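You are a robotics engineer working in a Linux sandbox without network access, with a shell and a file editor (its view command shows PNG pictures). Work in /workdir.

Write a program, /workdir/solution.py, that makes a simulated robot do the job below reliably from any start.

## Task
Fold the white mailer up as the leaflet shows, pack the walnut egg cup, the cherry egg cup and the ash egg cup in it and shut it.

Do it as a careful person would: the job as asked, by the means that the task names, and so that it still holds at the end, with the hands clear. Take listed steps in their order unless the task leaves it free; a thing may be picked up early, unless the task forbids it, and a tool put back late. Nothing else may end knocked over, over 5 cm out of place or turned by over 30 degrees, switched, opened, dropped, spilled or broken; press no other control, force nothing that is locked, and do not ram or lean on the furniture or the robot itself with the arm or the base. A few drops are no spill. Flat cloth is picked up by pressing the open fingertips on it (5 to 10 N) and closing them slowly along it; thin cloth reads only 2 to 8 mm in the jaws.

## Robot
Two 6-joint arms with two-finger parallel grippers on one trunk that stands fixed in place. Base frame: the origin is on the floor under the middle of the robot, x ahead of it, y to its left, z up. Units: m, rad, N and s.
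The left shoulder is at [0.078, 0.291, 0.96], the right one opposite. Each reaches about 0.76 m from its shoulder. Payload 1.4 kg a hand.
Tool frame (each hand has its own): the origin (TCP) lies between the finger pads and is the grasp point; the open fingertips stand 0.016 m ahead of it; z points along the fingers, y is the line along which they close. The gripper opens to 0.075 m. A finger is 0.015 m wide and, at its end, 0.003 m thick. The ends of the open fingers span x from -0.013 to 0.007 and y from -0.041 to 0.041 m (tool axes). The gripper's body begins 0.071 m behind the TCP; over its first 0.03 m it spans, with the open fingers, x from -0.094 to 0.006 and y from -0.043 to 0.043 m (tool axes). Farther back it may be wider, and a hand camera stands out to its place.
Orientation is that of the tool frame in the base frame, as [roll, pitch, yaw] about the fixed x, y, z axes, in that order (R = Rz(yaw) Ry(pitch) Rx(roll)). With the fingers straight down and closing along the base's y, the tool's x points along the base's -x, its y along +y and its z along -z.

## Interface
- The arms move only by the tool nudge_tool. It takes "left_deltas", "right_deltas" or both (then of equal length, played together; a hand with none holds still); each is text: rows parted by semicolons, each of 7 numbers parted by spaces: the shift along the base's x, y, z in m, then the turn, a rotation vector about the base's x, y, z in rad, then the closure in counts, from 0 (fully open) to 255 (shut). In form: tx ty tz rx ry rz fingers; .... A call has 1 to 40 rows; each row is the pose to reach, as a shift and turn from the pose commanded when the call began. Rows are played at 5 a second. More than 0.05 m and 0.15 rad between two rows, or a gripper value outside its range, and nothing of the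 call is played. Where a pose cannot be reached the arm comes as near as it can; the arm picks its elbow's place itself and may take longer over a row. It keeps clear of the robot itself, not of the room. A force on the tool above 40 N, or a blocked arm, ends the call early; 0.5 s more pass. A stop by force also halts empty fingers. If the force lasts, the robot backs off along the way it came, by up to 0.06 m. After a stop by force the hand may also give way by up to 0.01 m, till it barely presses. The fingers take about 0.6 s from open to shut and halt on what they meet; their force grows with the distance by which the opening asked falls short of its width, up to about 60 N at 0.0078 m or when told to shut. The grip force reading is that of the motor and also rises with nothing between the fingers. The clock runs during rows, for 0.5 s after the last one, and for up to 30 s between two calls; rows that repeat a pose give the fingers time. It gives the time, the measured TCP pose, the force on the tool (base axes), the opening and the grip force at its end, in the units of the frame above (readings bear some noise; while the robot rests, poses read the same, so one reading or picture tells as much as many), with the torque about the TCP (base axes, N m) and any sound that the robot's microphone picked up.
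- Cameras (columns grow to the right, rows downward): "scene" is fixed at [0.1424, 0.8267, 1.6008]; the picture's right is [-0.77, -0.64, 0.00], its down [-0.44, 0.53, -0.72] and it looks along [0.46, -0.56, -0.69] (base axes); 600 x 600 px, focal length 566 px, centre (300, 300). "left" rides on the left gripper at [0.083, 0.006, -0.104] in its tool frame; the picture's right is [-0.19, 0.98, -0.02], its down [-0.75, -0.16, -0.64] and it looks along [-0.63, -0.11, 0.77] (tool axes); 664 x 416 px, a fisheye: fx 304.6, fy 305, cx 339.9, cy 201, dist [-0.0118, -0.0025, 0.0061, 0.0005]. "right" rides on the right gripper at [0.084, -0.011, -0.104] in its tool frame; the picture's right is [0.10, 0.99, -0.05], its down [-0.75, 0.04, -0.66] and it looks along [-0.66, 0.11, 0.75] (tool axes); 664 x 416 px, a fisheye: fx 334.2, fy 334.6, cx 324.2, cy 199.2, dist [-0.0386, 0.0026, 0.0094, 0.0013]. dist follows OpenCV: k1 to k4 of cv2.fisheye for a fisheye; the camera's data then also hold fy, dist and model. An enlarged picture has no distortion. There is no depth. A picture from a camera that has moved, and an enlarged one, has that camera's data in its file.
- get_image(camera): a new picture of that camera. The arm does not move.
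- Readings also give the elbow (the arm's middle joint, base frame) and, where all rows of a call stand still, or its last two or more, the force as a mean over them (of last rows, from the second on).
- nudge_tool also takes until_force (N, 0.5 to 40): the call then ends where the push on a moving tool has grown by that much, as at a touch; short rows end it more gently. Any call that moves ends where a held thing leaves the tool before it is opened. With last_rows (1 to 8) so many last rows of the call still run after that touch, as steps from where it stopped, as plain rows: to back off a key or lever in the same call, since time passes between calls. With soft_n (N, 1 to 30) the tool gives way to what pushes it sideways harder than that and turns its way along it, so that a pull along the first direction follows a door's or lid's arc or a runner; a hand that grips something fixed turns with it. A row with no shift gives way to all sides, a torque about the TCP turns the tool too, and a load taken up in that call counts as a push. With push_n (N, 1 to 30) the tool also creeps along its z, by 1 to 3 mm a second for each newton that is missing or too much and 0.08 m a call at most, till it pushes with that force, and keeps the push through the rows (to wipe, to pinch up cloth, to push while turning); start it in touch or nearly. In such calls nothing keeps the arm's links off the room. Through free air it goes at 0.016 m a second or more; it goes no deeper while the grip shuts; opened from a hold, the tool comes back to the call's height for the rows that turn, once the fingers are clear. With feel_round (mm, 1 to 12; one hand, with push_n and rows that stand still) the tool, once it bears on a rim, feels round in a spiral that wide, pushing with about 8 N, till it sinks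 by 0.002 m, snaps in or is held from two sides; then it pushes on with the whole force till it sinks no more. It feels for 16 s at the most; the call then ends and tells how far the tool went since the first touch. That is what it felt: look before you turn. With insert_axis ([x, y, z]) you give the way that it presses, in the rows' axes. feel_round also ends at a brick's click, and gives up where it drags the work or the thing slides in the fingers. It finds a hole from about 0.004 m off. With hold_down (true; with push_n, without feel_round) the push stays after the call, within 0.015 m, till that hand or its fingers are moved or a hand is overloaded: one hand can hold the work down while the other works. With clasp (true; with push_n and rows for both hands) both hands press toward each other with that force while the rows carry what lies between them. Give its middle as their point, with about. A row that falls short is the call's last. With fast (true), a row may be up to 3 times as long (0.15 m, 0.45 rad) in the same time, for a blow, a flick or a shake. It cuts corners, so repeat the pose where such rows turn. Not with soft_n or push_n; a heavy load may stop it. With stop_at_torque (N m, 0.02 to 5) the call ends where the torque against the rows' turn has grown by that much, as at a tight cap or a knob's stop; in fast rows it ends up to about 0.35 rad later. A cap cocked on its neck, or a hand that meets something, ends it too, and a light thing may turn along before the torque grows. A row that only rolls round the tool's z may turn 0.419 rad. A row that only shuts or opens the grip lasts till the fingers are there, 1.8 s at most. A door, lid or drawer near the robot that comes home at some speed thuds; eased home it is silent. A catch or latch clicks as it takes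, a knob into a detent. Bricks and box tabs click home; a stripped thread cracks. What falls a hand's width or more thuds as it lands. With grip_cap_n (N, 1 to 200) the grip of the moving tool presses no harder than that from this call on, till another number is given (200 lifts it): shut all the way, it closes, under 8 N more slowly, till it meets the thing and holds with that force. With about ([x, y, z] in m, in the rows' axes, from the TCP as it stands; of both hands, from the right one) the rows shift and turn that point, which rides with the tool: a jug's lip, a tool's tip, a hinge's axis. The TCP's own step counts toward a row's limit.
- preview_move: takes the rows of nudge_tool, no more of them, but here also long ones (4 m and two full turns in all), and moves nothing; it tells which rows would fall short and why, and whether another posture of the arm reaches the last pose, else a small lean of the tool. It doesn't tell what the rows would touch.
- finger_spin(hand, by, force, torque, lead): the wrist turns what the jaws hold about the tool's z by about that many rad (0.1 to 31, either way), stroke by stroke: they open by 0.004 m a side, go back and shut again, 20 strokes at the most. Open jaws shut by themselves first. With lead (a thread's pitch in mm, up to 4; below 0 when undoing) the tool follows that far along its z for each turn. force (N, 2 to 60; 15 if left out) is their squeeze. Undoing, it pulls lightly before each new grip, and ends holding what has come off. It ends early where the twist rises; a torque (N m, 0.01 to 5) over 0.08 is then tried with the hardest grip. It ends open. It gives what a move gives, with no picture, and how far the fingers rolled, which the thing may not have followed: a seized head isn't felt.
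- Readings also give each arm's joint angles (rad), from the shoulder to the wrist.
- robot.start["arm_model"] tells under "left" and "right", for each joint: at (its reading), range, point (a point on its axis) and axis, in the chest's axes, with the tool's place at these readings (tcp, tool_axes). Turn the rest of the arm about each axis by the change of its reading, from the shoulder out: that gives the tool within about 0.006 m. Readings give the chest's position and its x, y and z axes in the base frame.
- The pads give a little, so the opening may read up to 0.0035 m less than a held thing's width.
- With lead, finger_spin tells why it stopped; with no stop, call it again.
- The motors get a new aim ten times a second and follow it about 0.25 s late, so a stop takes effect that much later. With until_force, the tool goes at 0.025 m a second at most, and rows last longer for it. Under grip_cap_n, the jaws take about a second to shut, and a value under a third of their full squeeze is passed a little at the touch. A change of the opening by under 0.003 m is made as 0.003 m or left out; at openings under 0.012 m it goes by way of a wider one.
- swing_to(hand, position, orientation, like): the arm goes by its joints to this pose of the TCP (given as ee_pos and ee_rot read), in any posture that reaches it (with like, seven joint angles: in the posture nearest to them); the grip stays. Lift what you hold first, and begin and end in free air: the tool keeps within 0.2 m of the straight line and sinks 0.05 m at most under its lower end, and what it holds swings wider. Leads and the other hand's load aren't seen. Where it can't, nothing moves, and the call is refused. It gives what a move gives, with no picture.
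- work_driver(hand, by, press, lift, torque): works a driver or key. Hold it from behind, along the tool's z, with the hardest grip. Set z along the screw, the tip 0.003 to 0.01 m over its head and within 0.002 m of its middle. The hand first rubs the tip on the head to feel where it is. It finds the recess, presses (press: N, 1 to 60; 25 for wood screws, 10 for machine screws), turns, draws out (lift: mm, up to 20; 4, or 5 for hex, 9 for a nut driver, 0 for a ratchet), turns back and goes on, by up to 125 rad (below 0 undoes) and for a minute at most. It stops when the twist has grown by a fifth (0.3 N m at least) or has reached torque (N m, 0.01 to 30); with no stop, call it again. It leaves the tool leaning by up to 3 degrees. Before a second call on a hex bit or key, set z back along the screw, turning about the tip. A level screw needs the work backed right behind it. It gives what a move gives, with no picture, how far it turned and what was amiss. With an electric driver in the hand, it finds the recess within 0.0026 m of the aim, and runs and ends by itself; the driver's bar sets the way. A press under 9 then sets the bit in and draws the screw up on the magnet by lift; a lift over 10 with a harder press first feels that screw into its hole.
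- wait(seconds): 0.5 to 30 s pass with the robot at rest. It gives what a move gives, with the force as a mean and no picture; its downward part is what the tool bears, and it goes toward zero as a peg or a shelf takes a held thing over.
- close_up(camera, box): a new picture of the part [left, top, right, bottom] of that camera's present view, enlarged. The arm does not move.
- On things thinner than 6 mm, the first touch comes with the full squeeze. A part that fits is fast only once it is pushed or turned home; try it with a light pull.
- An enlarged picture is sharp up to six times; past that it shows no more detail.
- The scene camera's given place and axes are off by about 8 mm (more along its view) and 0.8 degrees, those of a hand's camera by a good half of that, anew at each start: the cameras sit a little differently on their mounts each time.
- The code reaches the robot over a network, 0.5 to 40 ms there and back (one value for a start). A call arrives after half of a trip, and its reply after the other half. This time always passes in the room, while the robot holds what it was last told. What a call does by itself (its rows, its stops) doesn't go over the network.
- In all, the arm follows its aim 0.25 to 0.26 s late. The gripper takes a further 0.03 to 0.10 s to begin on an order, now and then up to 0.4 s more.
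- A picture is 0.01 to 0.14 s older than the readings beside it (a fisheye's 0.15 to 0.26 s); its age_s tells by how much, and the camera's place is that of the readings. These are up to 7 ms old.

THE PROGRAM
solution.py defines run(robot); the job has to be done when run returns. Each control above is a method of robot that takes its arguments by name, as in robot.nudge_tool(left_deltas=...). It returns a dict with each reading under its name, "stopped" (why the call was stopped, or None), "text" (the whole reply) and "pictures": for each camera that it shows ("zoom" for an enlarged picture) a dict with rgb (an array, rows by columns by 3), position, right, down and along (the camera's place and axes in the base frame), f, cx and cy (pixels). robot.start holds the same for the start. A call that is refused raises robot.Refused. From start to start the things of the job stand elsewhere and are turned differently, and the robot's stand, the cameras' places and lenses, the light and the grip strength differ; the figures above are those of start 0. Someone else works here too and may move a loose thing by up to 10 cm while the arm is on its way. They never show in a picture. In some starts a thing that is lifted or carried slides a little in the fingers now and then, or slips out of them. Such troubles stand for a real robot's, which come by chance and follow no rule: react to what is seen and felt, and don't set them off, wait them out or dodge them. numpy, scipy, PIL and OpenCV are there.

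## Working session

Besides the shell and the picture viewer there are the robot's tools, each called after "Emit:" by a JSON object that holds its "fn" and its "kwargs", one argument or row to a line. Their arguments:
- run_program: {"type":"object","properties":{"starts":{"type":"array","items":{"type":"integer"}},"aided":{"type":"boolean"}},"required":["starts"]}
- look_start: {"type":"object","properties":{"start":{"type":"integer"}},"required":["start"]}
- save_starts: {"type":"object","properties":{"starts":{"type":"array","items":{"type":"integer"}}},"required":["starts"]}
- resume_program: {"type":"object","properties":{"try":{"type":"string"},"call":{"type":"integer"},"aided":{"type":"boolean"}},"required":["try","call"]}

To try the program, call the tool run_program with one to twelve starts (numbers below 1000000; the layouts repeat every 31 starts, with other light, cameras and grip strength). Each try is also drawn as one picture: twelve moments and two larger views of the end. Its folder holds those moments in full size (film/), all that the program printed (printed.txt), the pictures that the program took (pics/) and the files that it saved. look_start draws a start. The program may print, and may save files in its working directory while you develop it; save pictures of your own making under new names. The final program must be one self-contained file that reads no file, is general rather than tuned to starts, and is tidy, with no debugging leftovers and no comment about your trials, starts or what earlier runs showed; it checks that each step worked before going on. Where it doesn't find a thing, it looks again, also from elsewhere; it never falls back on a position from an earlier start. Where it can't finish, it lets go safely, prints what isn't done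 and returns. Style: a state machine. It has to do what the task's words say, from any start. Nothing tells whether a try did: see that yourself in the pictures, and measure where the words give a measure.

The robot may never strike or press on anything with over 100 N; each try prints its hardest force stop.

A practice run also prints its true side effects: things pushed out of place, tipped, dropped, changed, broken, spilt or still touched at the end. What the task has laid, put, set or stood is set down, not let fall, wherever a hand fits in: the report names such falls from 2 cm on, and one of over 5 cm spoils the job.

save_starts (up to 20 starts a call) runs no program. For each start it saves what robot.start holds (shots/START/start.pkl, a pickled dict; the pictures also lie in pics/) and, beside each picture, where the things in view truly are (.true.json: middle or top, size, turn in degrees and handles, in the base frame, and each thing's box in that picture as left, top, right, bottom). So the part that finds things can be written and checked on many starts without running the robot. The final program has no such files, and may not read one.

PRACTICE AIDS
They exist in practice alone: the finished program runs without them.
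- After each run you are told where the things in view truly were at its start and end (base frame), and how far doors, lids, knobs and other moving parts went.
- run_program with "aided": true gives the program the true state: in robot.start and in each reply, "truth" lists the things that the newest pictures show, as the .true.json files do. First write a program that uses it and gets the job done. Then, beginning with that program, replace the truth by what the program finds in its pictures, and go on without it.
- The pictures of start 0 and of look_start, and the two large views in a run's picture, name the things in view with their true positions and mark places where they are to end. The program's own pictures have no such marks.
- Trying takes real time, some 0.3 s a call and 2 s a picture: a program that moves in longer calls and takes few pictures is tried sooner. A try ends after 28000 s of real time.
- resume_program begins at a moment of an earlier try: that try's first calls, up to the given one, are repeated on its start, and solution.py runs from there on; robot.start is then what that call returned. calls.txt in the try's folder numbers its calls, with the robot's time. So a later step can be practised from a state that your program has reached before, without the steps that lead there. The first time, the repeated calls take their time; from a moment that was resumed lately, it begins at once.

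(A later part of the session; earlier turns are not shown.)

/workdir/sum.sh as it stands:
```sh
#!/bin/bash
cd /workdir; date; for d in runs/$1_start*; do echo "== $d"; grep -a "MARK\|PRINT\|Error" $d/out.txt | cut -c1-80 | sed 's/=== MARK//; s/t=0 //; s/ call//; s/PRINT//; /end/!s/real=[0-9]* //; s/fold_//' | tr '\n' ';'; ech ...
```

Emit:
{"fn": "run_program", "kwargs": {
  "starts": [51,34,136,79,37,39,40,44,67,69,72,77],
  "aided": true
}}

```text
start 51: the program ran to its end; ended at 1464 s after 507 calls; force stops 0; side effects: none; picture: runs/099_start51/film.png
truly, at the start (base frame, m): white mailer middle [0.435, 0.001, 0.739], turned -45.0 degrees; walnut egg cup middle [0.515, -0.337, 0.761], turned -33.0 degrees; white mailer inside top [0.438, 0.004, 0.74], turned -45.0 degrees; cherry egg cup middle [0.587, -0.271, 0.761], turned -68.0 degrees; ash egg cup middle [0.467, -0.293, 0.761], turned 152.0 degrees; white mailer left front ear middle [0.295, 0.022, 0.739], turned to -0.0 degrees (shut 90.0, open 0.0); white mailer left outer wall middle [0.351, 0.084, 0.739], turned to -0.0 degrees (shut 90.0, open 0.0); white mailer left wall top middle [0.331, 0.105, 0.739], turned to 0.0 degrees (shut 90.0, open 0.0); white mailer front wall middle [0.375, -0.059, 0.739], turned to 0.0 degrees (shut 90.0, open 0.0); white mailer left inner wall middle [0.31, 0.125, 0.739], turned to 0.0 degrees (shut 90.0, open 0.0); white mailer left back ear middle [0.413, 0.141, 0.739], turned to 0.0 degrees (shut 90.0, open 0.0); white mailer right front ear middle [0.457, -0.139, 0.739], turned to -0.0 degrees (shut 90.0, open 0.0); white mailer back wall middle [0.495, 0.062, 0.739], turned to -0.0 degrees (shut 90.0, open 0.0); white mailer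 right outer wall middle [0.519, -0.082, 0.739], turned to 0.0 degrees (shut 90.0, open 0.0); white mailer left lid wing middle [0.484, 0.196, 0.739], turned to 0.0 degrees (shut 90.0, open 0.0); white mailer right wall top middle [0.539, -0.103, 0.739], turned to 0.0 degrees (shut 90.0, open 0.0)
truly, at the end (base frame, m): white mailer middle [0.459, -0.001, 0.739], turned -59.0 degrees; mailer leaflet middle [0.618, 0.542, 0.871], turned -87.0 degrees
truly, parts that move: white mailer left front ear turns from 90 (shut) to 0 (open) degrees: -0 at the start, -52 to 155.4 on the way, 89.5 at the end; white mailer left outer wall turns from 90 (shut) to 0 (open) degrees: -0 at the start, -0.1 to 90.5 on the way, 89.5 at the end; white mailer left wall top turns from 90 (shut) to 0 (open) degrees: 0 at the start, 0 to 103 on the way, 89.1 at the end; white mailer front wall turns from 90 (shut) to 0 (open) degrees: 0 at the start, 0 to 155.8 on the way, 89.1 at the end; white mailer left inner wall turns from 90 (shut) to 0 (open) degrees: 0 at the start, 0 to 108.3 on the way, 90.1 at the end; white mailer left back ear turns from 90 (shut) to 0 (open) degrees: 0 at the start, -1.7 to 158.6 on the way, 89.5 at the end; white mailer right front ear turns from 90 (shut) to 0 (open) degrees: -0 at the start, -52 to 148.8 on the way, 89.5 at the end; white mailer back wall turns from 90 (shut) to 0 (open) degrees: -0 at the start, -0.4 to 91.8 on the way, 91.4 at the end

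start 34: the program ran to its end; ended at 1336 s after 438 calls; force stops 0; side effects: none; picture: runs/099_start34/film.png
truly, at the start (base frame, m): white mailer middle [0.397, 0.157, 0.747], turned -75.0 degrees; walnut egg cup middle [0.571, -0.083, 0.766], turned 124.0 degrees; white mailer inside top [0.401, 0.158, 0.748], turned -75.0 degrees; cherry egg cup middle [0.485, -0.192, 0.766], turned -112.0 degrees; ash egg cup middle [0.455, -0.127, 0.766], turned -109.0 degrees; white mailer front wall middle [0.315, 0.135, 0.747], turned to 0.0 degrees (shut 90.0, open 0.0); white mailer left front ear middle [0.287, 0.246, 0.747], turned to -0.0 degrees (shut 90.0, open 0.0); white mailer left outer wall middle [0.368, 0.271, 0.747], turned to 0.0 degrees (shut 90.0, open 0.0); white mailer left wall top middle [0.36, 0.299, 0.747], turned to 0.0 degrees (shut 90.0, open 0.0); white mailer back wall middle [0.48, 0.178, 0.747], turned to -0.0 degrees (shut 90.0, open 0.0); white mailer left back ear middle [0.45, 0.288, 0.747], turned to 0.0 degrees (shut 90.0, open 0.0); white mailer right front ear middle [0.345, 0.025, 0.747], turned to -0.0 degrees (shut 90.0, open 0.0); white mailer right outer wall middle [0.427, 0.042, 0.747], turned to 0.0 degrees (shut 90.0, open 0.0); white mailer left inner wall middle [0.353, 0.327, 0.747], turned to 0.0 degrees (shut 90.0, open 0.0); white mailer right wall top middle [0.435, 0.014, 0.747], turned to 0.0 degrees (shut 90.0, open 0.0); white mailer right back ear middle [0.507, 0.067, 0.747], turned to 0.0 degrees (shut 90.0, open 0.0)
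truly, at the end (base frame, m): mailer leaflet middle [0.568, 0.667, 0.879], turned -79.0 degrees
truly, parts that move: white mailer front wall turns from 90 (shut) to 0 (open) degrees: 0 at the start, 0 to 149.8 on the way, 89.1 at the end; white mailer left front ear turns from 90 (shut) to 0 (open) degrees: -0 at the start, -27.7 to 153.6 on the way, 89.5 at the end; white mailer left outer wall turns from 90 (shut) to 0 (open) degrees: 0 at the start, 0 to 90.5 on the way, 89.5 at the end; white mailer left wall top turns from 90 (shut) to 0 (open) degrees: 0 at the start, 0 to 103.3 on the way, 88.5 at the end; white mailer back wall turns from 90 (shut) to 0 (open) degrees: -0 at the start, -0.2 to 91.8 on the way, 91.3 at the end; white mailer left back ear turns from 90 (shut) to 0 (open) degrees: 0 at the start, -2.4 to 155.9 on the way, 89.5 at the end; white mailer right front ear turns from 90 (shut) to 0 (open) degrees: -0 at the start, -27.7 to 152.9 on the way, 89.5 at the end; white mailer right outer wall turns from 90 (shut) to 0 (open) degrees: 0 at the start, 0 to 90.5 on the way, 89.5 at the end

start 136: the program ran to its end; ended at 1542 s after 509 calls; force stops 0; side effects: none; picture: runs/099_start136/film.png
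truly, at the start (base frame, m): white mailer middle [0.441, 0.21, 0.731], turned -93.0 degrees; walnut egg cup middle [0.607, 0.022, 0.75], turned 84.0 degrees; white mailer inside top [0.445, 0.21, 0.732], turned -93.0 degrees; cherry egg cup middle [0.579, -0.083, 0.75], turned 55.0 degrees; ash egg cup middle [0.526, -0.112, 0.75], turned 124.0 degrees; white mailer front wall middle [0.356, 0.215, 0.731], turned to 0.0 degrees (shut 90.0, open 0.0); white mailer left front ear middle [0.363, 0.329, 0.731], turned to -0.0 degrees (shut 90.0, open 0.0); white mailer right front ear middle [0.351, 0.101, 0.731], turned to -0.0 degrees (shut 90.0, open 0.0); white mailer left outer wall middle [0.447, 0.328, 0.731], turned to 0.0 degrees (shut 90.0, open 0.0); white mailer right outer wall middle [0.434, 0.092, 0.731], turned to 0.0 degrees (shut 90.0, open 0.0); white mailer left wall top middle [0.449, 0.357, 0.731], turned to 0.0 degrees (shut 90.0, open 0.0); white mailer right wall top middle [0.433, 0.063, 0.731], turned to 0.0 degrees (shut 90.0, open 0.0); white mailer left inner wall middle [0.45, 0.386, 0.731], turned to 0.0 degrees (shut 90.0, open 0.0); white mailer back wall middle [0.526, 0.205, 0.731], turned to -0.0 degrees (shut 90.0, open 0.0); white mailer right inner wall middle [0.431, 0.034, 0.731], turned to 0.0 degrees (shut 90.0, open 0.0); white mailer left back ear middle [0.531, 0.319, 0.731], turned to 0.0 degrees (shut 90.0, open 0.0)
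truly, at the end (base frame, m): white mailer middle [0.485, 0.001, 0.731], turned -60.0 degrees; ash egg cup middle [0.456, 0.038, 0.752], turned -161.0 degrees
truly, parts that move: white mailer front wall turns from 90 (shut) to 0 (open) degrees: 0 at the start, 0 to 145.6 on the way, 89.1 at the end; white mailer left front ear turns from 90 (shut) to 0 (open) degrees: -0 at the start, -18.5 to 154.2 on the way, 89.5 at the end; white mailer right front ear turns from 90 (shut) to 0 (open) degrees: -0 at the start, -18.5 to 154.3 on the way, 89.5 at the end; white mailer left outer wall turns from 90 (shut) to 0 (open) degrees: 0 at the start, 0 to 90.5 on the way, 89.5 at the end; white mailer right outer wall turns from 90 (shut) to 0 (open) degrees: 0 at the start, 0 to 90.5 on the way, 89.5 at the end; white mailer left wall top turns from 90 (shut) to 0 (open) degrees: 0 at the start, 0 to 103.2 on the way, 88.3 at the end; white mailer right wall top turns from 90 (shut) to 0 (open) degrees: 0 at the start, 0 to 98.3 on the way, 87.4 at the end; white mailer left inner wall turns from 90 (shut) to 0 (open) degrees: 0 at the start, 0 to 101.7 on the way, 90.9 at the end

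start 79: the program ran to its end; ended at 1381 s after 465 calls; force stops 0; side effects: none; picture: runs/099_start79/film.png
truly, at the start (base frame, m): white mailer middle [0.484, 0.271, 0.74], turned -86.0 degrees; walnut egg cup middle [0.536, -0.248, 0.759], turned -163.0 degrees; white mailer inside top [0.488, 0.271, 0.741], turned -86.0 degrees; cherry egg cup middle [0.683, -0.029, 0.759], turned 13.0 degrees; ash egg cup middle [0.556, -0.069, 0.759], turned -41.0 degrees; white mailer right front ear middle [0.409, 0.151, 0.74], turned to -0.0 degrees (shut 90.0, open 0.0); white mailer front wall middle [0.399, 0.264, 0.74], turned to 0.0 degrees (shut 90.0, open 0.0); white mailer right outer wall middle [0.493, 0.153, 0.74], turned to 0.0 degrees (shut 90.0, open 0.0); white mailer right wall top middle [0.495, 0.124, 0.74], turned to 0.0 degrees (shut 90.0, open 0.0); white mailer left front ear middle [0.392, 0.378, 0.74], turned to -0.0 degrees (shut 90.0, open 0.0); white mailer right inner wall middle [0.498, 0.095, 0.74], turned to 0.0 degrees (shut 90.0, open 0.0); white mailer left outer wall middle [0.475, 0.388, 0.74], turned to 0.0 degrees (shut 90.0, open 0.0); white mailer right back ear middle [0.577, 0.163, 0.74], turned to 0.0 degrees (shut 90.0, open 0.0); white mailer back wall middle [0.569, 0.277, 0.74], turned to -0.0 degrees (shut 90.0, open 0.0); white mailer left wall top middle [0.473, 0.418, 0.74], turned to 0.0 degrees (shut 90.0, open 0.0); white mailer left inner wall middle [0.471, 0.446, 0.74], turned to 0.0 degrees (shut 90.0, open 0.0)
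truly, at the end (base frame, m): 
truly, parts that move: white mailer right front ear turns from 90 (shut) to 0 (open) degrees: -0 at the start, -27.7 to 153.1 on the way, 89.5 at the end; white mailer front wall turns from 90 (shut) to 0 (open) degrees: 0 at the start, 0 to 149.8 on the way, 89.1 at the end; white mailer right outer wall turns from 90 (shut) to 0 (open) degrees: 0 at the start, 0 to 90.5 on the way, 89.5 at the end; white mailer right wall top turns from 90 (shut) to 0 (open) degrees: 0 at the start, -0.2 to 103 on the way, 86.3 at the end; white mailer left front ear turns from 90 (shut) to 0 (open) degrees: -0 at the start, -27.7 to 152.1 on the way, 89.5 at the end; white mailer right inner wall turns from 90 (shut) to 0 (open) degrees: 0 at the start, -0.1 to 99.2 on the way, 93 at the end; white mailer left outer wall turns from 90 (shut) to 0 (open) degrees: 0 at the start, 0 to 90.5 on the way, 89.5 at the end; white mailer right back ear turns from 90 (shut) to 0 (open) degrees: 0 at the start, 0 to 158.1 on the way, 89.5 at the end

start 37: the program ran to its end; ended at 1546 s after 505 calls; force stops 0; side effects: none; picture: runs/099_start37/film.png
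truly, at the start (base frame, m): white mailer middle [0.419, 0.201, 0.733], turned -73.0 degrees; walnut egg cup middle [0.352, -0.091, 0.754], turned -35.0 degrees; white mailer inside top [0.423, 0.202, 0.734], turned -73.0 degrees; cherry egg cup middle [0.502, -0.1, 0.754], turned -165.0 degrees; ash egg cup middle [0.396, -0.042, 0.754], turned -10.0 degrees; white mailer left front ear middle [0.305, 0.286, 0.733], turned to -0.0 degrees (shut 90.0, open 0.0); white mailer front wall middle [0.338, 0.176, 0.733], turned to 0.0 degrees (shut 90.0, open 0.0); white mailer left outer wall middle [0.385, 0.314, 0.733], turned to 0.0 degrees (shut 90.0, open 0.0); white mailer left wall top middle [0.376, 0.342, 0.733], turned to 0.0 degrees (shut 90.0, open 0.0); white mailer left inner wall middle [0.368, 0.369, 0.733], turned to 0.0 degrees (shut 90.0, open 0.0); white mailer right front ear middle [0.372, 0.067, 0.733], turned to -0.0 degrees (shut 90.0, open 0.0); white mailer left back ear middle [0.466, 0.335, 0.733], turned to 0.0 degrees (shut 90.0, open 0.0); white mailer back wall middle [0.501, 0.226, 0.733], turned to -0.0 degrees (shut 90.0, open 0.0); white mailer right outer wall middle [0.453, 0.088, 0.733], turned to 0.0 degrees (shut 90.0, open 0.0); white mailer right inner wall middle [0.47, 0.032, 0.733], turned to 0.0 degrees (shut 90.0, open 0.0); white mailer right wall top middle [0.462, 0.06, 0.733], turned to 0.0 degrees (shut 90.0, open 0.0)
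truly, at the end (base frame, m): white mailer middle [0.427, 0.003, 0.733], turned -61.0 degrees; white mailer inside top [0.431, 0.005, 0.734], turned -61.0 degrees
truly, parts that move: white mailer left front ear turns from 90 (shut) to 0 (open) degrees: -0 at the start, -28.9 to 154.4 on the way, 89.5 at the end; white mailer front wall turns from 90 (shut) to 0 (open) degrees: 0 at the start, 0 to 150.3 on the way, 89.1 at the end; white mailer left outer wall turns from 90 (shut) to 0 (open) degrees: 0 at the start, 0 to 90.5 on the way, 89.5 at the end; white mailer left wall top turns from 90 (shut) to 0 (open) degrees: 0 at the start, -0.1 to 103.3 on the way, 88.7 at the end; white mailer left inner wall turns from 90 (shut) to 0 (open) degrees: 0 at the start, 0 to 106.5 on the way, 90.5 at the end; white mailer right front ear turns from 90 (shut) to 0 (open) degrees: -0 at the start, -28.9 to 153.9 on the way, 89.5 at the end; white mailer left back ear turns from 90 (shut) to 0 (open) degrees: 0 at the start, -5.9 to 153.3 on the way, 89.5 at the end; white mailer back wall turns from 90 (shut) to 0 (open) degrees: -0 at the start, -0 to 91.8 on the way, 91.4 at the end

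start 39: the program ran to its end; ended at 1486 s after 501 calls; force stops 0; side effects: none; picture: runs/099_start39/film.png
truly, at the start (base frame, m): white mailer middle [0.437, 0.277, 0.736], turned -80.0 degrees; walnut egg cup middle [0.537, -0.179, 0.755], turned -176.0 degrees; white mailer inside top [0.441, 0.278, 0.737], turned -80.0 degrees; cherry egg cup middle [0.594, -0.099, 0.755], turned -92.0 degrees; ash egg cup middle [0.485, 0.005, 0.755], turned 149.0 degrees; white mailer front wall middle [0.353, 0.263, 0.736], turned to 0.0 degrees (shut 90.0, open 0.0); white mailer right front ear middle [0.373, 0.15, 0.736], turned to -0.0 degrees (shut 90.0, open 0.0); white mailer right outer wall middle [0.457, 0.161, 0.736], turned to 0.0 degrees (shut 90.0, open 0.0); white mailer right wall top middle [0.462, 0.132, 0.736], turned to 0.0 degrees (shut 90.0, open 0.0); white mailer left front ear middle [0.335, 0.375, 0.736], turned to -0.0 degrees (shut 90.0, open 0.0); white mailer right inner wall middle [0.466, 0.103, 0.736], turned to 0.0 degrees (shut 90.0, open 0.0); white mailer left outer wall middle [0.417, 0.393, 0.736], turned to 0.0 degrees (shut 90.0, open 0.0); white mailer back wall middle [0.521, 0.291, 0.736], turned to -0.0 degrees (shut 90.0, open 0.0); white mailer right back ear middle [0.539, 0.178, 0.736], turned to 0.0 degrees (shut 90.0, open 0.0); white mailer left wall top middle [0.412, 0.422, 0.736], turned to 0.0 degrees (shut 90.0, open 0.0); white mailer left inner wall middle [0.408, 0.451, 0.736], turned to 0.0 degrees (shut 90.0, open 0.0)
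truly, at the end (base frame, m): white mailer middle [0.491, -0.011, 0.736], turned -62.0 degrees
truly, parts that move: white mailer front wall turns from 90 (shut) to 0 (open) degrees: 0 at the start, 0 to 141 on the way, 89.1 at the end; white mailer right front ear turns from 90 (shut) to 0 (open) degrees: -0 at the start, -6.8 to 151.2 on the way, 89.5 at the end; white mailer right outer wall turns from 90 (shut) to 0 (open) degrees: 0 at the start, 0 to 90.5 on the way, 89.5 at the end; white mailer right wall top turns from 90 (shut) to 0 (open) degrees: 0 at the start, -0.1 to 100.5 on the way, 87.9 at the end; white mailer left front ear turns from 90 (shut) to 0 (open) degrees: -0 at the start, -6.8 to 153.7 on the way, 89.5 at the end; white mailer right inner wall turns from 90 (shut) to 0 (open) degrees: 0 at the start, 0 to 108.1 on the way, 91.3 at the end; white mailer left outer wall turns from 90 (shut) to 0 (open) degrees: 0 at the start, 0 to 90.5 on the way, 89.5 at the end; white mailer back wall turns from 90 (shut) to 0 (open) degrees: -0 at the start, -2.6 to 91.8 on the way, 91.4 at the end

start 40: the program ran to its end; ended at 1462 s after 477 calls; force stops 0; side effects: none; picture: runs/099_start40/film.png
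truly, at the start (base frame, m): white mailer middle [0.45, 0.171, 0.734], turned -96.0 degrees; walnut egg cup middle [0.563, -0.093, 0.754], turned -137.0 degrees; white mailer inside top [0.454, 0.171, 0.735], turned -96.0 degrees; cherry egg cup middle [0.412, -0.247, 0.754], turned -173.0 degrees; ash egg cup middle [0.432, -0.107, 0.754], turned 146.0 degrees; white mailer right front ear middle [0.355, 0.067, 0.734], turned to -0.0 degrees (shut 90.0, open 0.0); white mailer front wall middle [0.366, 0.18, 0.734], turned to 0.0 degrees (shut 90.0, open 0.0); white mailer right outer wall middle [0.438, 0.054, 0.734], turned to 0.0 degrees (shut 90.0, open 0.0); white mailer right wall top middle [0.435, 0.025, 0.734], turned to 0.0 degrees (shut 90.0, open 0.0); white mailer right inner wall middle [0.431, -0.004, 0.734], turned to 0.0 degrees (shut 90.0, open 0.0); white mailer left front ear middle [0.379, 0.294, 0.734], turned to -0.0 degrees (shut 90.0, open 0.0); white mailer right back ear middle [0.522, 0.049, 0.734], turned to 0.0 degrees (shut 90.0, open 0.0); white mailer back wall middle [0.535, 0.162, 0.734], turned to -0.0 degrees (shut 90.0, open 0.0); white mailer left outer wall middle [0.463, 0.289, 0.734], turned to 0.0 degrees (shut 90.0, open 0.0); white mailer left wall top middle [0.466, 0.318, 0.734], turned to 0.0 degrees (shut 90.0, open 0.0); white mailer left inner wall middle [0.469, 0.346, 0.734], turned to 0.0 degrees (shut 90.0, open 0.0)
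truly, at the end (base frame, m): white mailer middle [0.464, 0.008, 0.734], turned -58.0 degrees; walnut egg cup middle [0.481, -0.035, 0.756], turned -46.0 degrees
truly, parts that move: white mailer right front ear turns from 90 (shut) to 0 (open) degrees: -0 at the start, -27.7 to 150.4 on the way, 89.5 at the end; white mailer front wall turns from 90 (shut) to 0 (open) degrees: 0 at the start, 0 to 149.9 on the way, 89.1 at the end; white mailer right outer wall turns from 90 (shut) to 0 (open) degrees: 0 at the start, 0 to 90.5 on the way, 89.5 at the end; white mailer right wall top turns from 90 (shut) to 0 (open) degrees: 0 at the start, 0 to 103.2 on the way, 88 at the end; white mailer right inner wall turns from 90 (shut) to 0 (open) degrees: 0 at the start, 0 to 96.4 on the way, 91.2 at the end; white mailer left front ear turns from 90 (shut) to 0 (open) degrees: -0 at the start, -27.7 to 157.6 on the way, 89.5 at the end; white mailer right back ear turns from 90 (shut) to 0 (open) degrees: 0 at the start, -4.3 to 156.6 on the way, 89.5 at the end; white mailer back wall turns from 90 (shut) to 0 (open) degrees: -0 at the start, -0.2 to 91.8 on the way, 91.4 at the end

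start 44: the program ran to its end; ended at 1492 s after 493 calls; force stops 0; side effects: none; picture: runs/099_start44/film.png
truly, at the start (base frame, m): white mailer middle [0.41, 0.018, 0.746], turned -72.0 degrees; walnut egg cup middle [0.436, -0.306, 0.768], turned -77.0 degrees; white mailer inside top [0.414, 0.019, 0.747], turned -72.0 degrees; cherry egg cup middle [0.31, -0.228, 0.768], turned -109.0 degrees; ash egg cup middle [0.39, -0.217, 0.768], turned -77.0 degrees; white mailer right front ear middle [0.365, -0.116, 0.746], turned to -0.0 degrees (shut 90.0, open 0.0); white mailer front wall middle [0.329, -0.008, 0.746], turned to 0.0 degrees (shut 90.0, open 0.0); white mailer left front ear middle [0.295, 0.101, 0.746], turned to -0.0 degrees (shut 90.0, open 0.0); white mailer right inner wall middle [0.464, -0.15, 0.746], turned to 0.0 degrees (shut 90.0, open 0.0); white mailer right wall top middle [0.455, -0.122, 0.746], turned to 0.0 degrees (shut 90.0, open 0.0); white mailer left outer wall middle [0.374, 0.13, 0.746], turned to 0.0 degrees (shut 90.0, open 0.0); white mailer right outer wall middle [0.446, -0.094, 0.746], turned to 0.0 degrees (shut 90.0, open 0.0); white mailer left wall top middle [0.365, 0.158, 0.746], turned to 0.0 degrees (shut 90.0, open 0.0); white mailer left inner wall middle [0.356, 0.186, 0.746], turned to 0.0 degrees (shut 90.0, open 0.0); white mailer back wall middle [0.491, 0.044, 0.746], turned to -0.0 degrees (shut 90.0, open 0.0); white mailer left back ear middle [0.455, 0.152, 0.746], turned to 0.0 degrees (shut 90.0, open 0.0)
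truly, at the end (base frame, m): 
truly, parts that move: white mailer right front ear turns from 90 (shut) to 0 (open) degrees: -0 at the start, -73.8 to 150.9 on the way, 89.5 at the end; white mailer front wall turns from 90 (shut) to 0 (open) degrees: 0 at the start, 0 to 161.6 on the way, 89.1 at the end; white mailer left front ear turns from 90 (shut) to 0 (open) degrees: -0 at the start, -73.8 to 152.4 on the way, 89.5 at the end; white mailer right inner wall turns from 90 (shut) to 0 (open) degrees: 0 at the start, 0 to 97.2 on the way, 91.4 at the end; white mailer right wall top turns from 90 (shut) to 0 (open) degrees: 0 at the start, -0.1 to 103 on the way, 87.8 at the end; white mailer left outer wall turns from 90 (shut) to 0 (open) degrees: 0 at the start, -0.1 to 90.5 on the way, 89.5 at the end; white mailer right outer wall turns from 90 (shut) to 0 (open) degrees: 0 at the start, 0 to 90.5 on the way, 89.5 at the end; white mailer left wall top turns from 90 (shut) to 0 (open) degrees: 0 at the start, -0.1 to 103 on the way, 88.7 at the end

start 67: the program ran to its end; ended at 1399 s after 440 calls; force stops 0; side effects: none; picture: runs/099_start67/film.png
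truly, at the start (base frame, m): white mailer middle [0.377, 0.233, 0.75], turned -61.0 degrees; walnut egg cup middle [0.339, -0.002, 0.77], turned 143.0 degrees; white mailer inside top [0.381, 0.235, 0.751], turned -61.0 degrees; cherry egg cup middle [0.433, -0.08, 0.77], turned 57.0 degrees; ash egg cup middle [0.352, -0.087, 0.77], turned 108.0 degrees; white mailer left outer wall middle [0.32, 0.336, 0.75], turned to -0.0 degrees (shut 90.0, open 0.0); white mailer front wall middle [0.303, 0.192, 0.75], turned to 0.0 degrees (shut 90.0, open 0.0); white mailer left front ear middle [0.248, 0.292, 0.75], turned to -0.0 degrees (shut 90.0, open 0.0); white mailer left wall top middle [0.306, 0.362, 0.75], turned to 0.0 degrees (shut 90.0, open 0.0); white mailer back wall middle [0.452, 0.274, 0.75], turned to -0.0 degrees (shut 90.0, open 0.0); white mailer left back ear middle [0.395, 0.373, 0.75], turned to 0.0 degrees (shut 90.0, open 0.0); white mailer left inner wall middle [0.292, 0.387, 0.75], turned to 0.0 degrees (shut 90.0, open 0.0); white mailer right outer wall middle [0.434, 0.13, 0.75], turned to -0.0 degrees (shut 90.0, open 0.0); white mailer right front ear middle [0.359, 0.092, 0.75], turned to -0.0 degrees (shut 90.0, open 0.0); white mailer right back ear middle [0.506, 0.174, 0.75], turned to 0.0 degrees (shut 90.0, open 0.0); white mailer lid middle [0.526, 0.315, 0.75], turned to -0.0 degrees (shut 90.0, open 0.0)
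truly, at the end (base frame, m): white mailer middle [0.428, 0.003, 0.75], turned -58.0 degrees
truly, parts that move: white mailer left outer wall turns from 90 (shut) to 0 (open) degrees: -0 at the start, -0 to 90.5 on the way, 89.5 at the end; white mailer front wall turns from 90 (shut) to 0 (open) degrees: 0 at the start, 0 to 149.7 on the way, 89.1 at the end; white mailer left front ear turns from 90 (shut) to 0 (open) degrees: -0 at the start, -27.7 to 155.2 on the way, 89.5 at the end; white mailer left wall top turns from 90 (shut) to 0 (open) degrees: 0 at the start, -0.1 to 103.4 on the way, 86.6 at the end; white mailer back wall turns from 90 (shut) to 0 (open) degrees: -0 at the start, -0.5 to 91.8 on the way, 91.4 at the end; white mailer left back ear turns from 90 (shut) to 0 (open) degrees: 0 at the start, -9.9 to 156.4 on the way, 89.5 at the end; white mailer left inner wall turns from 90 (shut) to 0 (open) degrees: 0 at the start, 0 to 96.3 on the way, 92.6 at the end; white mailer right outer wall turns from 90 (shut) to 0 (open) degrees: -0 at the start, -0 to 90.5 on the way, 89.5 at the end

start 69: the program ran to its end; ended at 1641 s after 537 calls; force stops 1, the hardest at 40 N; side effects: none; picture: runs/099_start69/film.png
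truly, at the start (base frame, m): white mailer middle [0.395, 0.164, 0.749], turned -96.0 degrees; walnut egg cup middle [0.434, -0.081, 0.77], turned -41.0 degrees; white mailer inside top [0.399, 0.163, 0.75], turned -96.0 degrees; cherry egg cup middle [0.482, -0.319, 0.77], turned 6.0 degrees; ash egg cup middle [0.45, -0.255, 0.77], turned 99.0 degrees; white mailer front wall middle [0.31, 0.172, 0.749], turned to 0.0 degrees (shut 90.0, open 0.0); white mailer right front ear middle [0.299, 0.059, 0.749], turned to -0.0 degrees (shut 90.0, open 0.0); white mailer right outer wall middle [0.382, 0.046, 0.749], turned to 0.0 degrees (shut 90.0, open 0.0); white mailer right wall top middle [0.379, 0.017, 0.749], turned to 0.0 degrees (shut 90.0, open 0.0); white mailer left front ear middle [0.323, 0.286, 0.749], turned to -0.0 degrees (shut 90.0, open 0.0); white mailer right inner wall middle [0.376, -0.012, 0.749], turned to 0.0 degrees (shut 90.0, open 0.0); white mailer back wall middle [0.48, 0.155, 0.749], turned to -0.0 degrees (shut 90.0, open 0.0); white mailer left outer wall middle [0.407, 0.281, 0.749], turned to 0.0 degrees (shut 90.0, open 0.0); white mailer right back ear middle [0.466, 0.041, 0.749], turned to 0.0 degrees (shut 90.0, open 0.0); white mailer left wall top middle [0.41, 0.31, 0.749], turned to 0.0 degrees (shut 90.0, open 0.0); white mailer left back ear middle [0.49, 0.268, 0.749], turned to 0.0 degrees (shut 90.0, open 0.0)
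truly, at the end (base frame, m): white mailer middle [0.419, 0.0, 0.749], turned -62.0 degrees; walnut egg cup middle [0.435, 0.01, 0.772], turned -37.0 degrees; white mailer inside top [0.423, 0.002, 0.75], turned -62.0 degrees; cherry egg cup middle [0.391, 0.037, 0.772], turned 98.0 degrees; ash egg cup middle [0.435, -0.042, 0.772], turned -169.0 degrees; mailer leaflet middle [0.626, 0.558, 0.88], turned -85.0 degrees
truly, parts that move: white mailer front wall turns from 90 (shut) to 0 (open) degrees: 0 at the start, 0 to 159.5 on the way, 89.1 at the end; white mailer right front ear turns from 90 (shut) to 0 (open) degrees: -0 at the start, -65.7 to 149.9 on the way, 89.5 at the end; white mailer right outer wall turns from 90 (shut) to 0 (open) degrees: 0 at the start, 0 to 90.5 on the way, 89.5 at the end; white mailer right wall top turns from 90 (shut) to 0 (open) degrees: 0 at the start, -0.1 to 101.1 on the way, 88.2 at the end; white mailer left front ear turns from 90 (shut) to 0 (open) degrees: -0 at the start, -65.7 to 152.4 on the way, 89.5 at the end; white mailer right inner wall turns from 90 (shut) to 0 (open) degrees: 0 at the start, 0 to 99.6 on the way, 91 at the end; white mailer back wall turns from 90 (shut) to 0 (open) degrees: -0 at the start, -0.3 to 91.8 on the way, 91.4 at the end; white mailer left outer wall turns from 90 (shut) to 0 (open) degrees: 0 at the start, -0.1 to 90.5 on the way, 89.5 at the end

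start 72: the program ran to its end; ended at 1644 s after 555 calls; force stops 0; side effects: none; picture: runs/099_start72/film.png
truly, at the start (base frame, m): white mailer middle [0.507, 0.134, 0.75], turned 32.0 degrees; walnut egg cup middle [0.393, -0.276, 0.771], turned -59.0 degrees; white mailer inside top [0.505, 0.138, 0.751], turned 32.0 degrees; cherry egg cup middle [0.496, -0.089, 0.771], turned 157.0 degrees; ash egg cup middle [0.403, -0.073, 0.771], turned -144.0 degrees; white mailer left inner wall middle [0.358, 0.041, 0.75], turned to 0.0 degrees (shut 90.0, open 0.0); white mailer left back ear middle [0.366, 0.145, 0.75], turned to 0.0 degrees (shut 90.0, open 0.0); white mailer left wall top middle [0.382, 0.056, 0.75], turned to 0.0 degrees (shut 90.0, open 0.0); white mailer left outer wall middle [0.407, 0.072, 0.75], turned to -0.0 degrees (shut 90.0, open 0.0); white mailer left lid wing middle [0.329, 0.226, 0.75], turned to 0.0 degrees (shut 90.0, open 0.0); white mailer left front ear middle [0.455, 0.003, 0.75], turned to -0.0 degrees (shut 90.0, open 0.0); white mailer back wall middle [0.462, 0.207, 0.75], turned to -0.0 degrees (shut 90.0, open 0.0); white mailer lid middle [0.417, 0.278, 0.75], turned to -0.0 degrees (shut 90.0, open 0.0); white mailer tuck flap middle [0.374, 0.347, 0.75], turned to -0.0 degrees (shut 90.0, open 0.0); white mailer front wall middle [0.553, 0.062, 0.75], turned to 0.0 degrees (shut 90.0, open 0.0); white mailer right lid wing middle [0.503, 0.335, 0.75], turned to 0.0 degrees (shut 90.0, open 0.0)
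truly, at the end (base frame, m): white mailer middle [0.421, -0.001, 0.75], turned -58.0 degrees; walnut egg cup middle [0.393, 0.036, 0.773], turned 5.0 degrees; white mailer inside top [0.425, 0.001, 0.751], turned -58.0 degrees; cherry egg cup middle [0.437, 0.011, 0.773], turned 145.0 degrees; ash egg cup middle [0.438, -0.039, 0.773], turned -50.0 degrees
truly, parts that move: white mailer left inner wall turns from 90 (shut) to 0 (open) degrees: 0 at the start, 0 to 107.5 on the way, 91 at the end; white mailer left back ear turns from 90 (shut) to 0 (open) degrees: 0 at the start, -4 to 153.9 on the way, 89.5 at the end; white mailer left wall top turns from 90 (shut) to 0 (open) degrees: 0 at the start, 0 to 103 on the way, 88.3 at the end; white mailer left outer wall turns from 90 (shut) to 0 (open) degrees: -0 at the start, -0.3 to 90.5 on the way, 89.5 at the end; white mailer left lid wing turns from 90 (shut) to 0 (open) degrees: 0 at the start, -1.1 to 158.6 on the way, 94.4 at the end; white mailer left front ear turns from 90 (shut) to 0 (open) degrees: -0 at the start, -75.4 to 151.5 on the way, 89.5 at the end; white mailer back wall turns from 90 (shut) to 0 (open) degrees: -0 at the start, -5.2 to 91.8 on the way, 91.4 at the end; white mailer lid turns from 90 (shut) to 0 (open) degrees: -0 at the start, -53.7 to 90.7 on the way, 90.7 at the end

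start 77: the program ran to its end; ended at 1400 s after 467 calls; force stops 0; side effects: none; picture: runs/099_start77/film.png
truly, at the start (base frame, m): white mailer middle [0.5, 0.155, 0.731], turned -76.0 degrees; walnut egg cup middle [0.454, -0.248, 0.75], turned 158.0 degrees; white mailer inside top [0.503, 0.156, 0.732], turned -76.0 degrees; cherry egg cup middle [0.404, -0.1, 0.75], turned -9.0 degrees; ash egg cup middle [0.596, -0.157, 0.75], turned 25.0 degrees; white mailer front wall middle [0.417, 0.135, 0.731], turned to 0.0 degrees (shut 90.0, open 0.0); white mailer left front ear middle [0.391, 0.246, 0.731], turned to -0.0 degrees (shut 90.0, open 0.0); white mailer right front ear middle [0.445, 0.024, 0.731], turned to -0.0 degrees (shut 90.0, open 0.0); white mailer left outer wall middle [0.471, 0.269, 0.731], turned to 0.0 degrees (shut 90.0, open 0.0); white mailer right outer wall middle [0.528, 0.04, 0.731], turned to 0.0 degrees (shut 90.0, open 0.0); white mailer left wall top middle [0.464, 0.298, 0.731], turned to 0.0 degrees (shut 90.0, open 0.0); white mailer right wall top middle [0.535, 0.012, 0.731], turned to 0.0 degrees (shut 90.0, open 0.0); white mailer left inner wall middle [0.458, 0.326, 0.731], turned to 0.0 degrees (shut 90.0, open 0.0); white mailer right inner wall middle [0.541, -0.016, 0.731], turned to 0.0 degrees (shut 90.0, open 0.0); white mailer back wall middle [0.583, 0.175, 0.731], turned to -0.0 degrees (shut 90.0, open 0.0); white mailer left back ear middle [0.554, 0.286, 0.731], turned to 0.0 degrees (shut 90.0, open 0.0)
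truly, at the end (base frame, m): 
truly, parts that move: white mailer front wall turns from 90 (shut) to 0 (open) degrees: 0 at the start, 0 to 148.4 on the way, 89.1 at the end; white mailer left front ear turns from 90 (shut) to 0 (open) degrees: -0 at the start, -26.3 to 150.6 on the way, 89.5 at the end; white mailer right front ear turns from 90 (shut) to 0 (open) degrees: -0 at the start, -26.3 to 151.3 on the way, 89.5 at the end; white mailer left outer wall turns from 90 (shut) to 0 (open) degrees: 0 at the start, 0 to 90.5 on the way, 89.5 at the end; white mailer right outer wall turns from 90 (shut) to 0 (open) degrees: 0 at the start, 0 to 90.5 on the way, 89.5 at the end; white mailer left wall top turns from 90 (shut) to 0 (open) degrees: 0 at the start, -0.1 to 103.5 on the way, 88.8 at the end; white mailer right wall top turns from 90 (shut) to 0 (open) degrees: 0 at the start, -0.1 to 103.3 on the way, 87.3 at the end; white mailer left inner wall turns from 90 (shut) to 0 (open) degrees: 0 at the start, 0 to 107.4 on the way, 90.4 at the end
```

```bash
cd /workdir && ./sum.sh 099; grep -a -B6 -A6 "!!.*stopped\|!!.*force" runs/099_start69/out.txt | cut -c1-220 | head -50
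```

```text
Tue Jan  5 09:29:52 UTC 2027
== runs/099_start136
 survey t=12 3; clear_cups 34; front 76; back 104; ears 139; walls 201; wings 335; tuck 403; pack 423; shut 487; check_lid t=1529 505; leave 508; The mailer is folded, packed and shut.; end 509;
== runs/099_start34
 survey t=11 3; clear_cups 35; front 68; back 95; ears 127; walls 193; wings 279; tuck 344; pack 354; shut 414; check_lid t=1322 434; leave 437; The mailer is folded, packed and shut.; end 438;
== runs/099_start37
 survey t=15 3; clear_cups 37; clear_cups: no egg cup is in the jaws; front 87; back 129; ears 165; walls 230; wings 345; tuck 416; pack 428; shut 485; check_lid t=1530 501; leave 504; The mailer is folded, packed and shut.; end 505;
== runs/099_start39
 survey t=14 3; clear_cups 34; front 74; back 126; ears 161; walls 222; wings 325; tuck 398; pack 414; shut 479; check_lid t=1467 496; leave 499; The mailer is folded, packed and shut.; end 501;
== runs/099_start40
 survey t=16 3; clear_cups 33; front 69; front: the right hand was stopped; back 113; ears 151; walls 220; wings 296; tuck 379; pack 396; shut 454; check_lid t=1446 473; leave 476; The mailer is folded, packed and shut.; end 477;
== runs/099_start44
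 survey t=18 3; clear_cups 34; front 70; back 111; ears 149; walls 218; wings 305; tuck 391; pack 410; shut 473; check_lid t=1476 489; leave 492; The mailer is folded, packed and shut.; end 493;
== runs/099_start51
 survey t=14 3; clear_cups 33; front 59; back 101; ears 138; walls 233; wings 326; tuck 402; pack 416; shut 483; check_lid t=1448 503; leave 506; The mailer is folded, packed and shut.; end 507;
== runs/099_start67
 survey t=15 3; clear_cups 36; front 69; back 107; ears 139; walls 200; wings 280; tuck 350; pack 362; shut 420; check_lid t=1380 436; leave 439; The mailer is folded, packed and shut.; end 440;
== runs/099_start69
 survey t=16 3; clear_cups 34; front 70; back 110; ears 146; ears: the left hand was stopped; walls 235; wings 330; tuck 424; pack 444; shut 515; check_lid t=1626 533; leave 536; The mailer is folded, packed and shut.; end 537;
== runs/099_start72
 survey t=17 3; clear_cups 36; front 72; back 155; back: no card is in the right jaws; ears 216; walls 287; wings 384; tuck 448; pack 465; pack: an egg cup isn't where it should be; shut 532; check_lid t=1627 551; leave 554; The mailer is folded, packed and shut.; end 555;
== runs/099_start77
 survey t=14 3; clear_cups 39; front 76; back 115; ears 148; walls 215; wings 303; tuck 369; pack 384; shut 446; check_lid t=1382 463; leave 466; The mailer is folded, packed and shut.; end 467;
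== runs/099_start79
 survey t=13 3; clear_cups 32; front 77; back 117; ears 153; walls 221; wings 300; tuck 364; pack 382; shut 442; check_lid t=1367 461; leave 464; The mailer is folded, packed and shut.; end 465;
[151] look r 0.75x280 1.6s box=[325 172 749],-111,0 est=[318.4 171.5 750.9],-111.4  lid=-18/-17
  carry right (382,40,-90) 32s
[156] look r 0.81x386 1.7s box=[387  42 749],-90,0 est=[381.1  42.  750.2],-90.2  front=94/94 back=75/75
[158] look r 0.89x465 0.2s box=[387  42 749],-90,0 est=[381.7  43.7 750.1],-89.7  lw=?/2
[161] look r 0.87x343 0.2s box=[387  42 749],-90,0 est=[381.6  43.3 749.9],-89.8  lfe=-36/-38
[168] look l 0.81x510 1.1s box=[388  44 750],-90,1 est=[381.   43.4 749.8],-89.5  front=75/75 back=72/73 lid=-19/-19 lfe=-26/-38 rfe=-18/-37
   !! 169 stopped in row 15 (left hand): the force on the tool passed its limit at 40 N (the readings are from after the stop); the commanded pose is now the measured one
PRINT fold_ears: the left hand was stopped
[172] look s 0.89x525 0.6s box=[396  53 749],-90,1 est=[390.3  52.2 750.2],-90.4  front=78/78 back=71/71 lfe=-28/-27 rfe=-28/-37~2
[180] look r 0.92x588 0.3s box=[396  53 749],-90,1 est=[391.   53.  750.6],-90.2  front=78/80 rfe=-28/-37~3
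  search_cups [[471, -400], [385, -401], [558, -401]] true [ 564 -400  770] [ 477 -400  770] [ 393 -402  770] edge 285,4.2 0s
-- fold_ears 180
[183] look r 0.87x295 0.2s box=[396  53 749],-90,1 est=[390.4  53.2 750.8],-90.3  rfe=-28/-28
--
=== MARK fold_walls t=0 real=964 call 235
[238] look l 0.90x364 0.1s box=[397  53 749],-90,0 est=[391.6  51.3 750. ],-89.6 
[244] look l 0.85x600 0.8s box=[395  50 749],-90,0 est=[390.6  49.3 749.8],-89.9  front=92/92 lid=?/-21 lbe=94/96 lw=?/-0 rbe=?/96
-- fold_walls 244
[247] look l 0.89x364 0.1s box=[395  50 749],-90,0 est=[394.2  49.9 750.5],-89.8  lbe=94/94 rfe=?/88
[252] look r 0.85x336 0.1s box=[394  51 749],-88,0 est=[389.8  48.4 750.8],-88.3  back=89/90 lbe=88/91~3
   !! 260 stopped in row 1 (right hand): the held thing left the tool; the commanded pose is now the measured one
[275] look r 0.82x620 6.8s box=[386  70 749],-88,0 est=[382.  66. 751.],-88.6  back=84/85 lid=-22/-23 lbe=?/93 rbe=90/96 ro=90/90~12 rt=85/88 ri=94/92~12
[277] look r 0.82x575 8.0s box=[386  70 749],-88,0 est=[381.4  67.5 751.3],-88.6  rbe=90/98 ro=90/96 rt=85/89~4 ri=94/96~4 rw=-7/-10
-- fold_walls 277
[282] look r 0.76x482 1.6s box=[386  70 749],-88,0 est=[381.5  68.3 751.3],-88.5  lbe=94/93 rbe=90/98 ro=90/89 rt=85/89~2
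   !! 283 heard: click, click
[286] look r 0.84x537 0.2s box=[385  70 749],-88,0 est=[380.3  69.4 751.6],-88.5  front=91/90 back=87/87 lw=1/2 rfe=90/90 rbe=90/90 rt=88/88 ri=91/92 rw=-7/-7
-- fold_walls 286
[292] look r 0.82x423 0.2s box=[385  70 749],-88,0 est=[381.2  67.7 751.8],-88.6  front=91/92 lbe=94/96
[297] look l 0.88x351 0.3s box=[385  73 749],-88,0 est=[379.7  72.7 751.8],-88.4 
   !! 305 stopped in row 2 (left hand): the held thing left the tool; the commanded pose is now the measured one
[321] look l 0.82x711 4.7s box=[390  63 749],-88,0 est=[382.8  63.1 751.8],-88.0  lid=-22/-21 lbe=90/96 lo=90/96 lt=82/88 li=97/97
[323] look l 0.82x729 6.4s box=[390  63 749],-88,0 est=[382.9  63.8 751.8],-87.5  lfe=90/92 lo=?/90 lt=82/87~2 li=?/92~2
-- fold_walls 323
[326] look l 0.79x522 0.4s box=[390  63 749],-88,0 est=[383.8  62.1 751.4],-87.9  lbe=90/97 lt=82/87~2 li=97/99~2
   !! 327 heard: click, click
[330] look l 0.85x604 0.1s box=[389  63 749],-88,0 est=[386.8  63.5 751.4],-87.5  front=91/90 back=?/90 lfe=90/90 lbe=?/90 lt=88/88 li=91/92
```

```bash
cd /workdir && ls runs/099_start69 | head -5; sed -n 168,171p runs/099_start69/calls.txt | cut -c1-600; grep -a -B8 -A3 "PRINT fold_front" runs/099_start40/out.txt | cut -c1-220; grep -a -B8 -A6 "PRINT clear" runs/099_start37/out.txt | cut -c1-220;  grep -a -B5 -A5 "PRINT fold_back\|PRINT pack" runs/099_start72/out.txt | cut -c1-220
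```

```text
c034.jpg
c034.pkl
c036.jpg
c036.pkl
c045.jpg
168 502.6 s get_image
169 507.1 s nudge_tool
170 509.7 s nudge_tool
171 512.6 s nudge_tool
  best_place 11 (443,170,-96) 0s
  drag_plans 3 (464,169,-97)->(443,170,-96) [((-176, 0), 15), ((176, 0), 15)] 0s
[72] look l 0.97x280 0.1s box=[450 171 734],-96,0 est=[460.  169.7 729.2],-96.5 
[76] look r 0.94x419 0.1s box=[450 171 734],-96,0 est=[461.6 168.2 729.1],-96.5 
[83] look r 0.96x438 0.1s box=[430 172 734],-96,0 est=[439.8 171.5 729.1],-95.8 
[85] look l 0.98x399 0.1s box=[430 172 734],-96,0 est=[444.1 168.7 729. ],-96.2 
[89] look r 0.98x308 0.1s box=[430 172 734],-96,0 est=[443.7 168.8 729.1],-96.3 
   !! 91 right hand out of reach, approached as far as the arm can: row 18 (row 18: the arm would meet the other arm; short by 0.006 m and 0.0 rad)
PRINT fold_front: the right hand was stopped
   !! 92 right hand out of reach, approached as far as the arm can: row 4 (row 4: the arm would meet the other arm; short by 0.009 m and 0.0 rad)
[94] look s 0.92x487 0.9s box=[430 172 734],-96,0 est=[443.6 168.9 728.9],-95.9  front=48/48
[100] look r 0.90x474 0.6s box=[430 172 734],-96,0 est=[442.1 170.2 728.9],-95.9 
   cups 50 [0.8]
  move_cup -> [[479, -399]] true [352 -91 754] [ 474 -399  754] [396 -42 754] 26s
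-- clear_cups 50
   cups 52 [0.77, 0.31]
   cups 62 [0.8]
  move_cup -> [[395, -399]] true [ 392 -400  754] [ 474 -399  754] [396 -42 754] 24s
-- clear_cups 62
   cups 65 [0.84, 0.27]
PRINT clear_cups: no egg cup is in the jaws
[70] look s 0.97x345 0.1s box=[419 201 733],-73,0 est=[423.8 203.2 729.7],-73.1 
[73] look r 0.98x522 0.1s box=[419 201 733],-73,0 est=[423.5 203.9 729.7],-73.2 
   cups 75 [0.76, 0.38, 0.35, 0.32]
  search_cups [[479, -399], [395, -399], [439, -109]] true [ 392 -400  754] [ 474 -399  754] [ 435 -108  754] edge 302,3.1 5s
-- clear_cups 75
   cups 77 [0.82]
[162] look r 0.93x258 0.1s box=[387 138 750],-82,0 est=[382.  139.7 750.5],-82.4  lfe=-43/-43
  carry right (351,130,-110) 23s
[167] look r 0.97x348 0.1s box=[354 131 750],-109,0 est=[352.4 129.7 750.5],-109.6  front=96/96
[172] look l 0.87x275 0.1s box=[354 131 750],-109,0 est=[349.8 131.3 750.7],-109.4 
[177] look r 0.97x189 0.1s box=[358 130 750],-109,0 est=[352.9 129.9 750.6],-108.9 
PRINT fold_back: no card is in the right jaws
[183] look s 0.97x476 0.1s box=[352 123 750],-110,0 est=[349.6 124.  750.4],-109.6  front=97/99 rfe=?/-44
[188] look r 0.98x319 0.1s box=[352 123 750],-110,0 est=[347.8 124.9 750.3],-109.5 
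  search_cups [[371, -399], [455, -400], [372, -484]] true [ 387 -339  771] [ 456 -400  771] [ 374 -483  771] edge 286,-4.2 0s
-- fold_back 188
[192] look l 0.88x277 0.1s box=[352 123 750],-110,0 est=[346.3 123.2 750.4],-109.6 
--
[471] look r 0.67x371 0.8s box=[416  46 750],-88,0 est=[415.4  47.3 751.4],-87.7  lid=-30/-31 tuck=?/63
  carry right (412,0,-62) 21s
[476] look r 0.89x554 0.1s box=[417  -1 750],-62,0 est=[413.1   2.5 751.4],-61.7  tuck=64/63
  search_cups [[371, -399], [455, -400], [372, -484]] true [ 387 -339  771] [ 456 -400  771] [ 374 -483  771] edge 286,-4.2 0s
   cups 478 [0.26, 0.2, 0.16, 0.15]
PRINT pack: an egg cup isn't where it should be
[479] look s 0.84x810 0.3s box=[417  -1 750],-62,0 est=[412.5  -0.2 751.6],-61.8 
[482] look r 0.84x700 0.6s box=[417  -1 750],-62,0 est=[414.    0.2 751.6],-61.7  tuck=64/68 lw=94/94
   cups 484 [0.83, 0.28, 0.27, 0.25]
  search_cups [[455, -400], [372, -484], [383, -339]] true [ 387 -339  771] [ 456 -400  771] [ 374 -483  771] edge 286,-4.2 3s
-- pack 484
```

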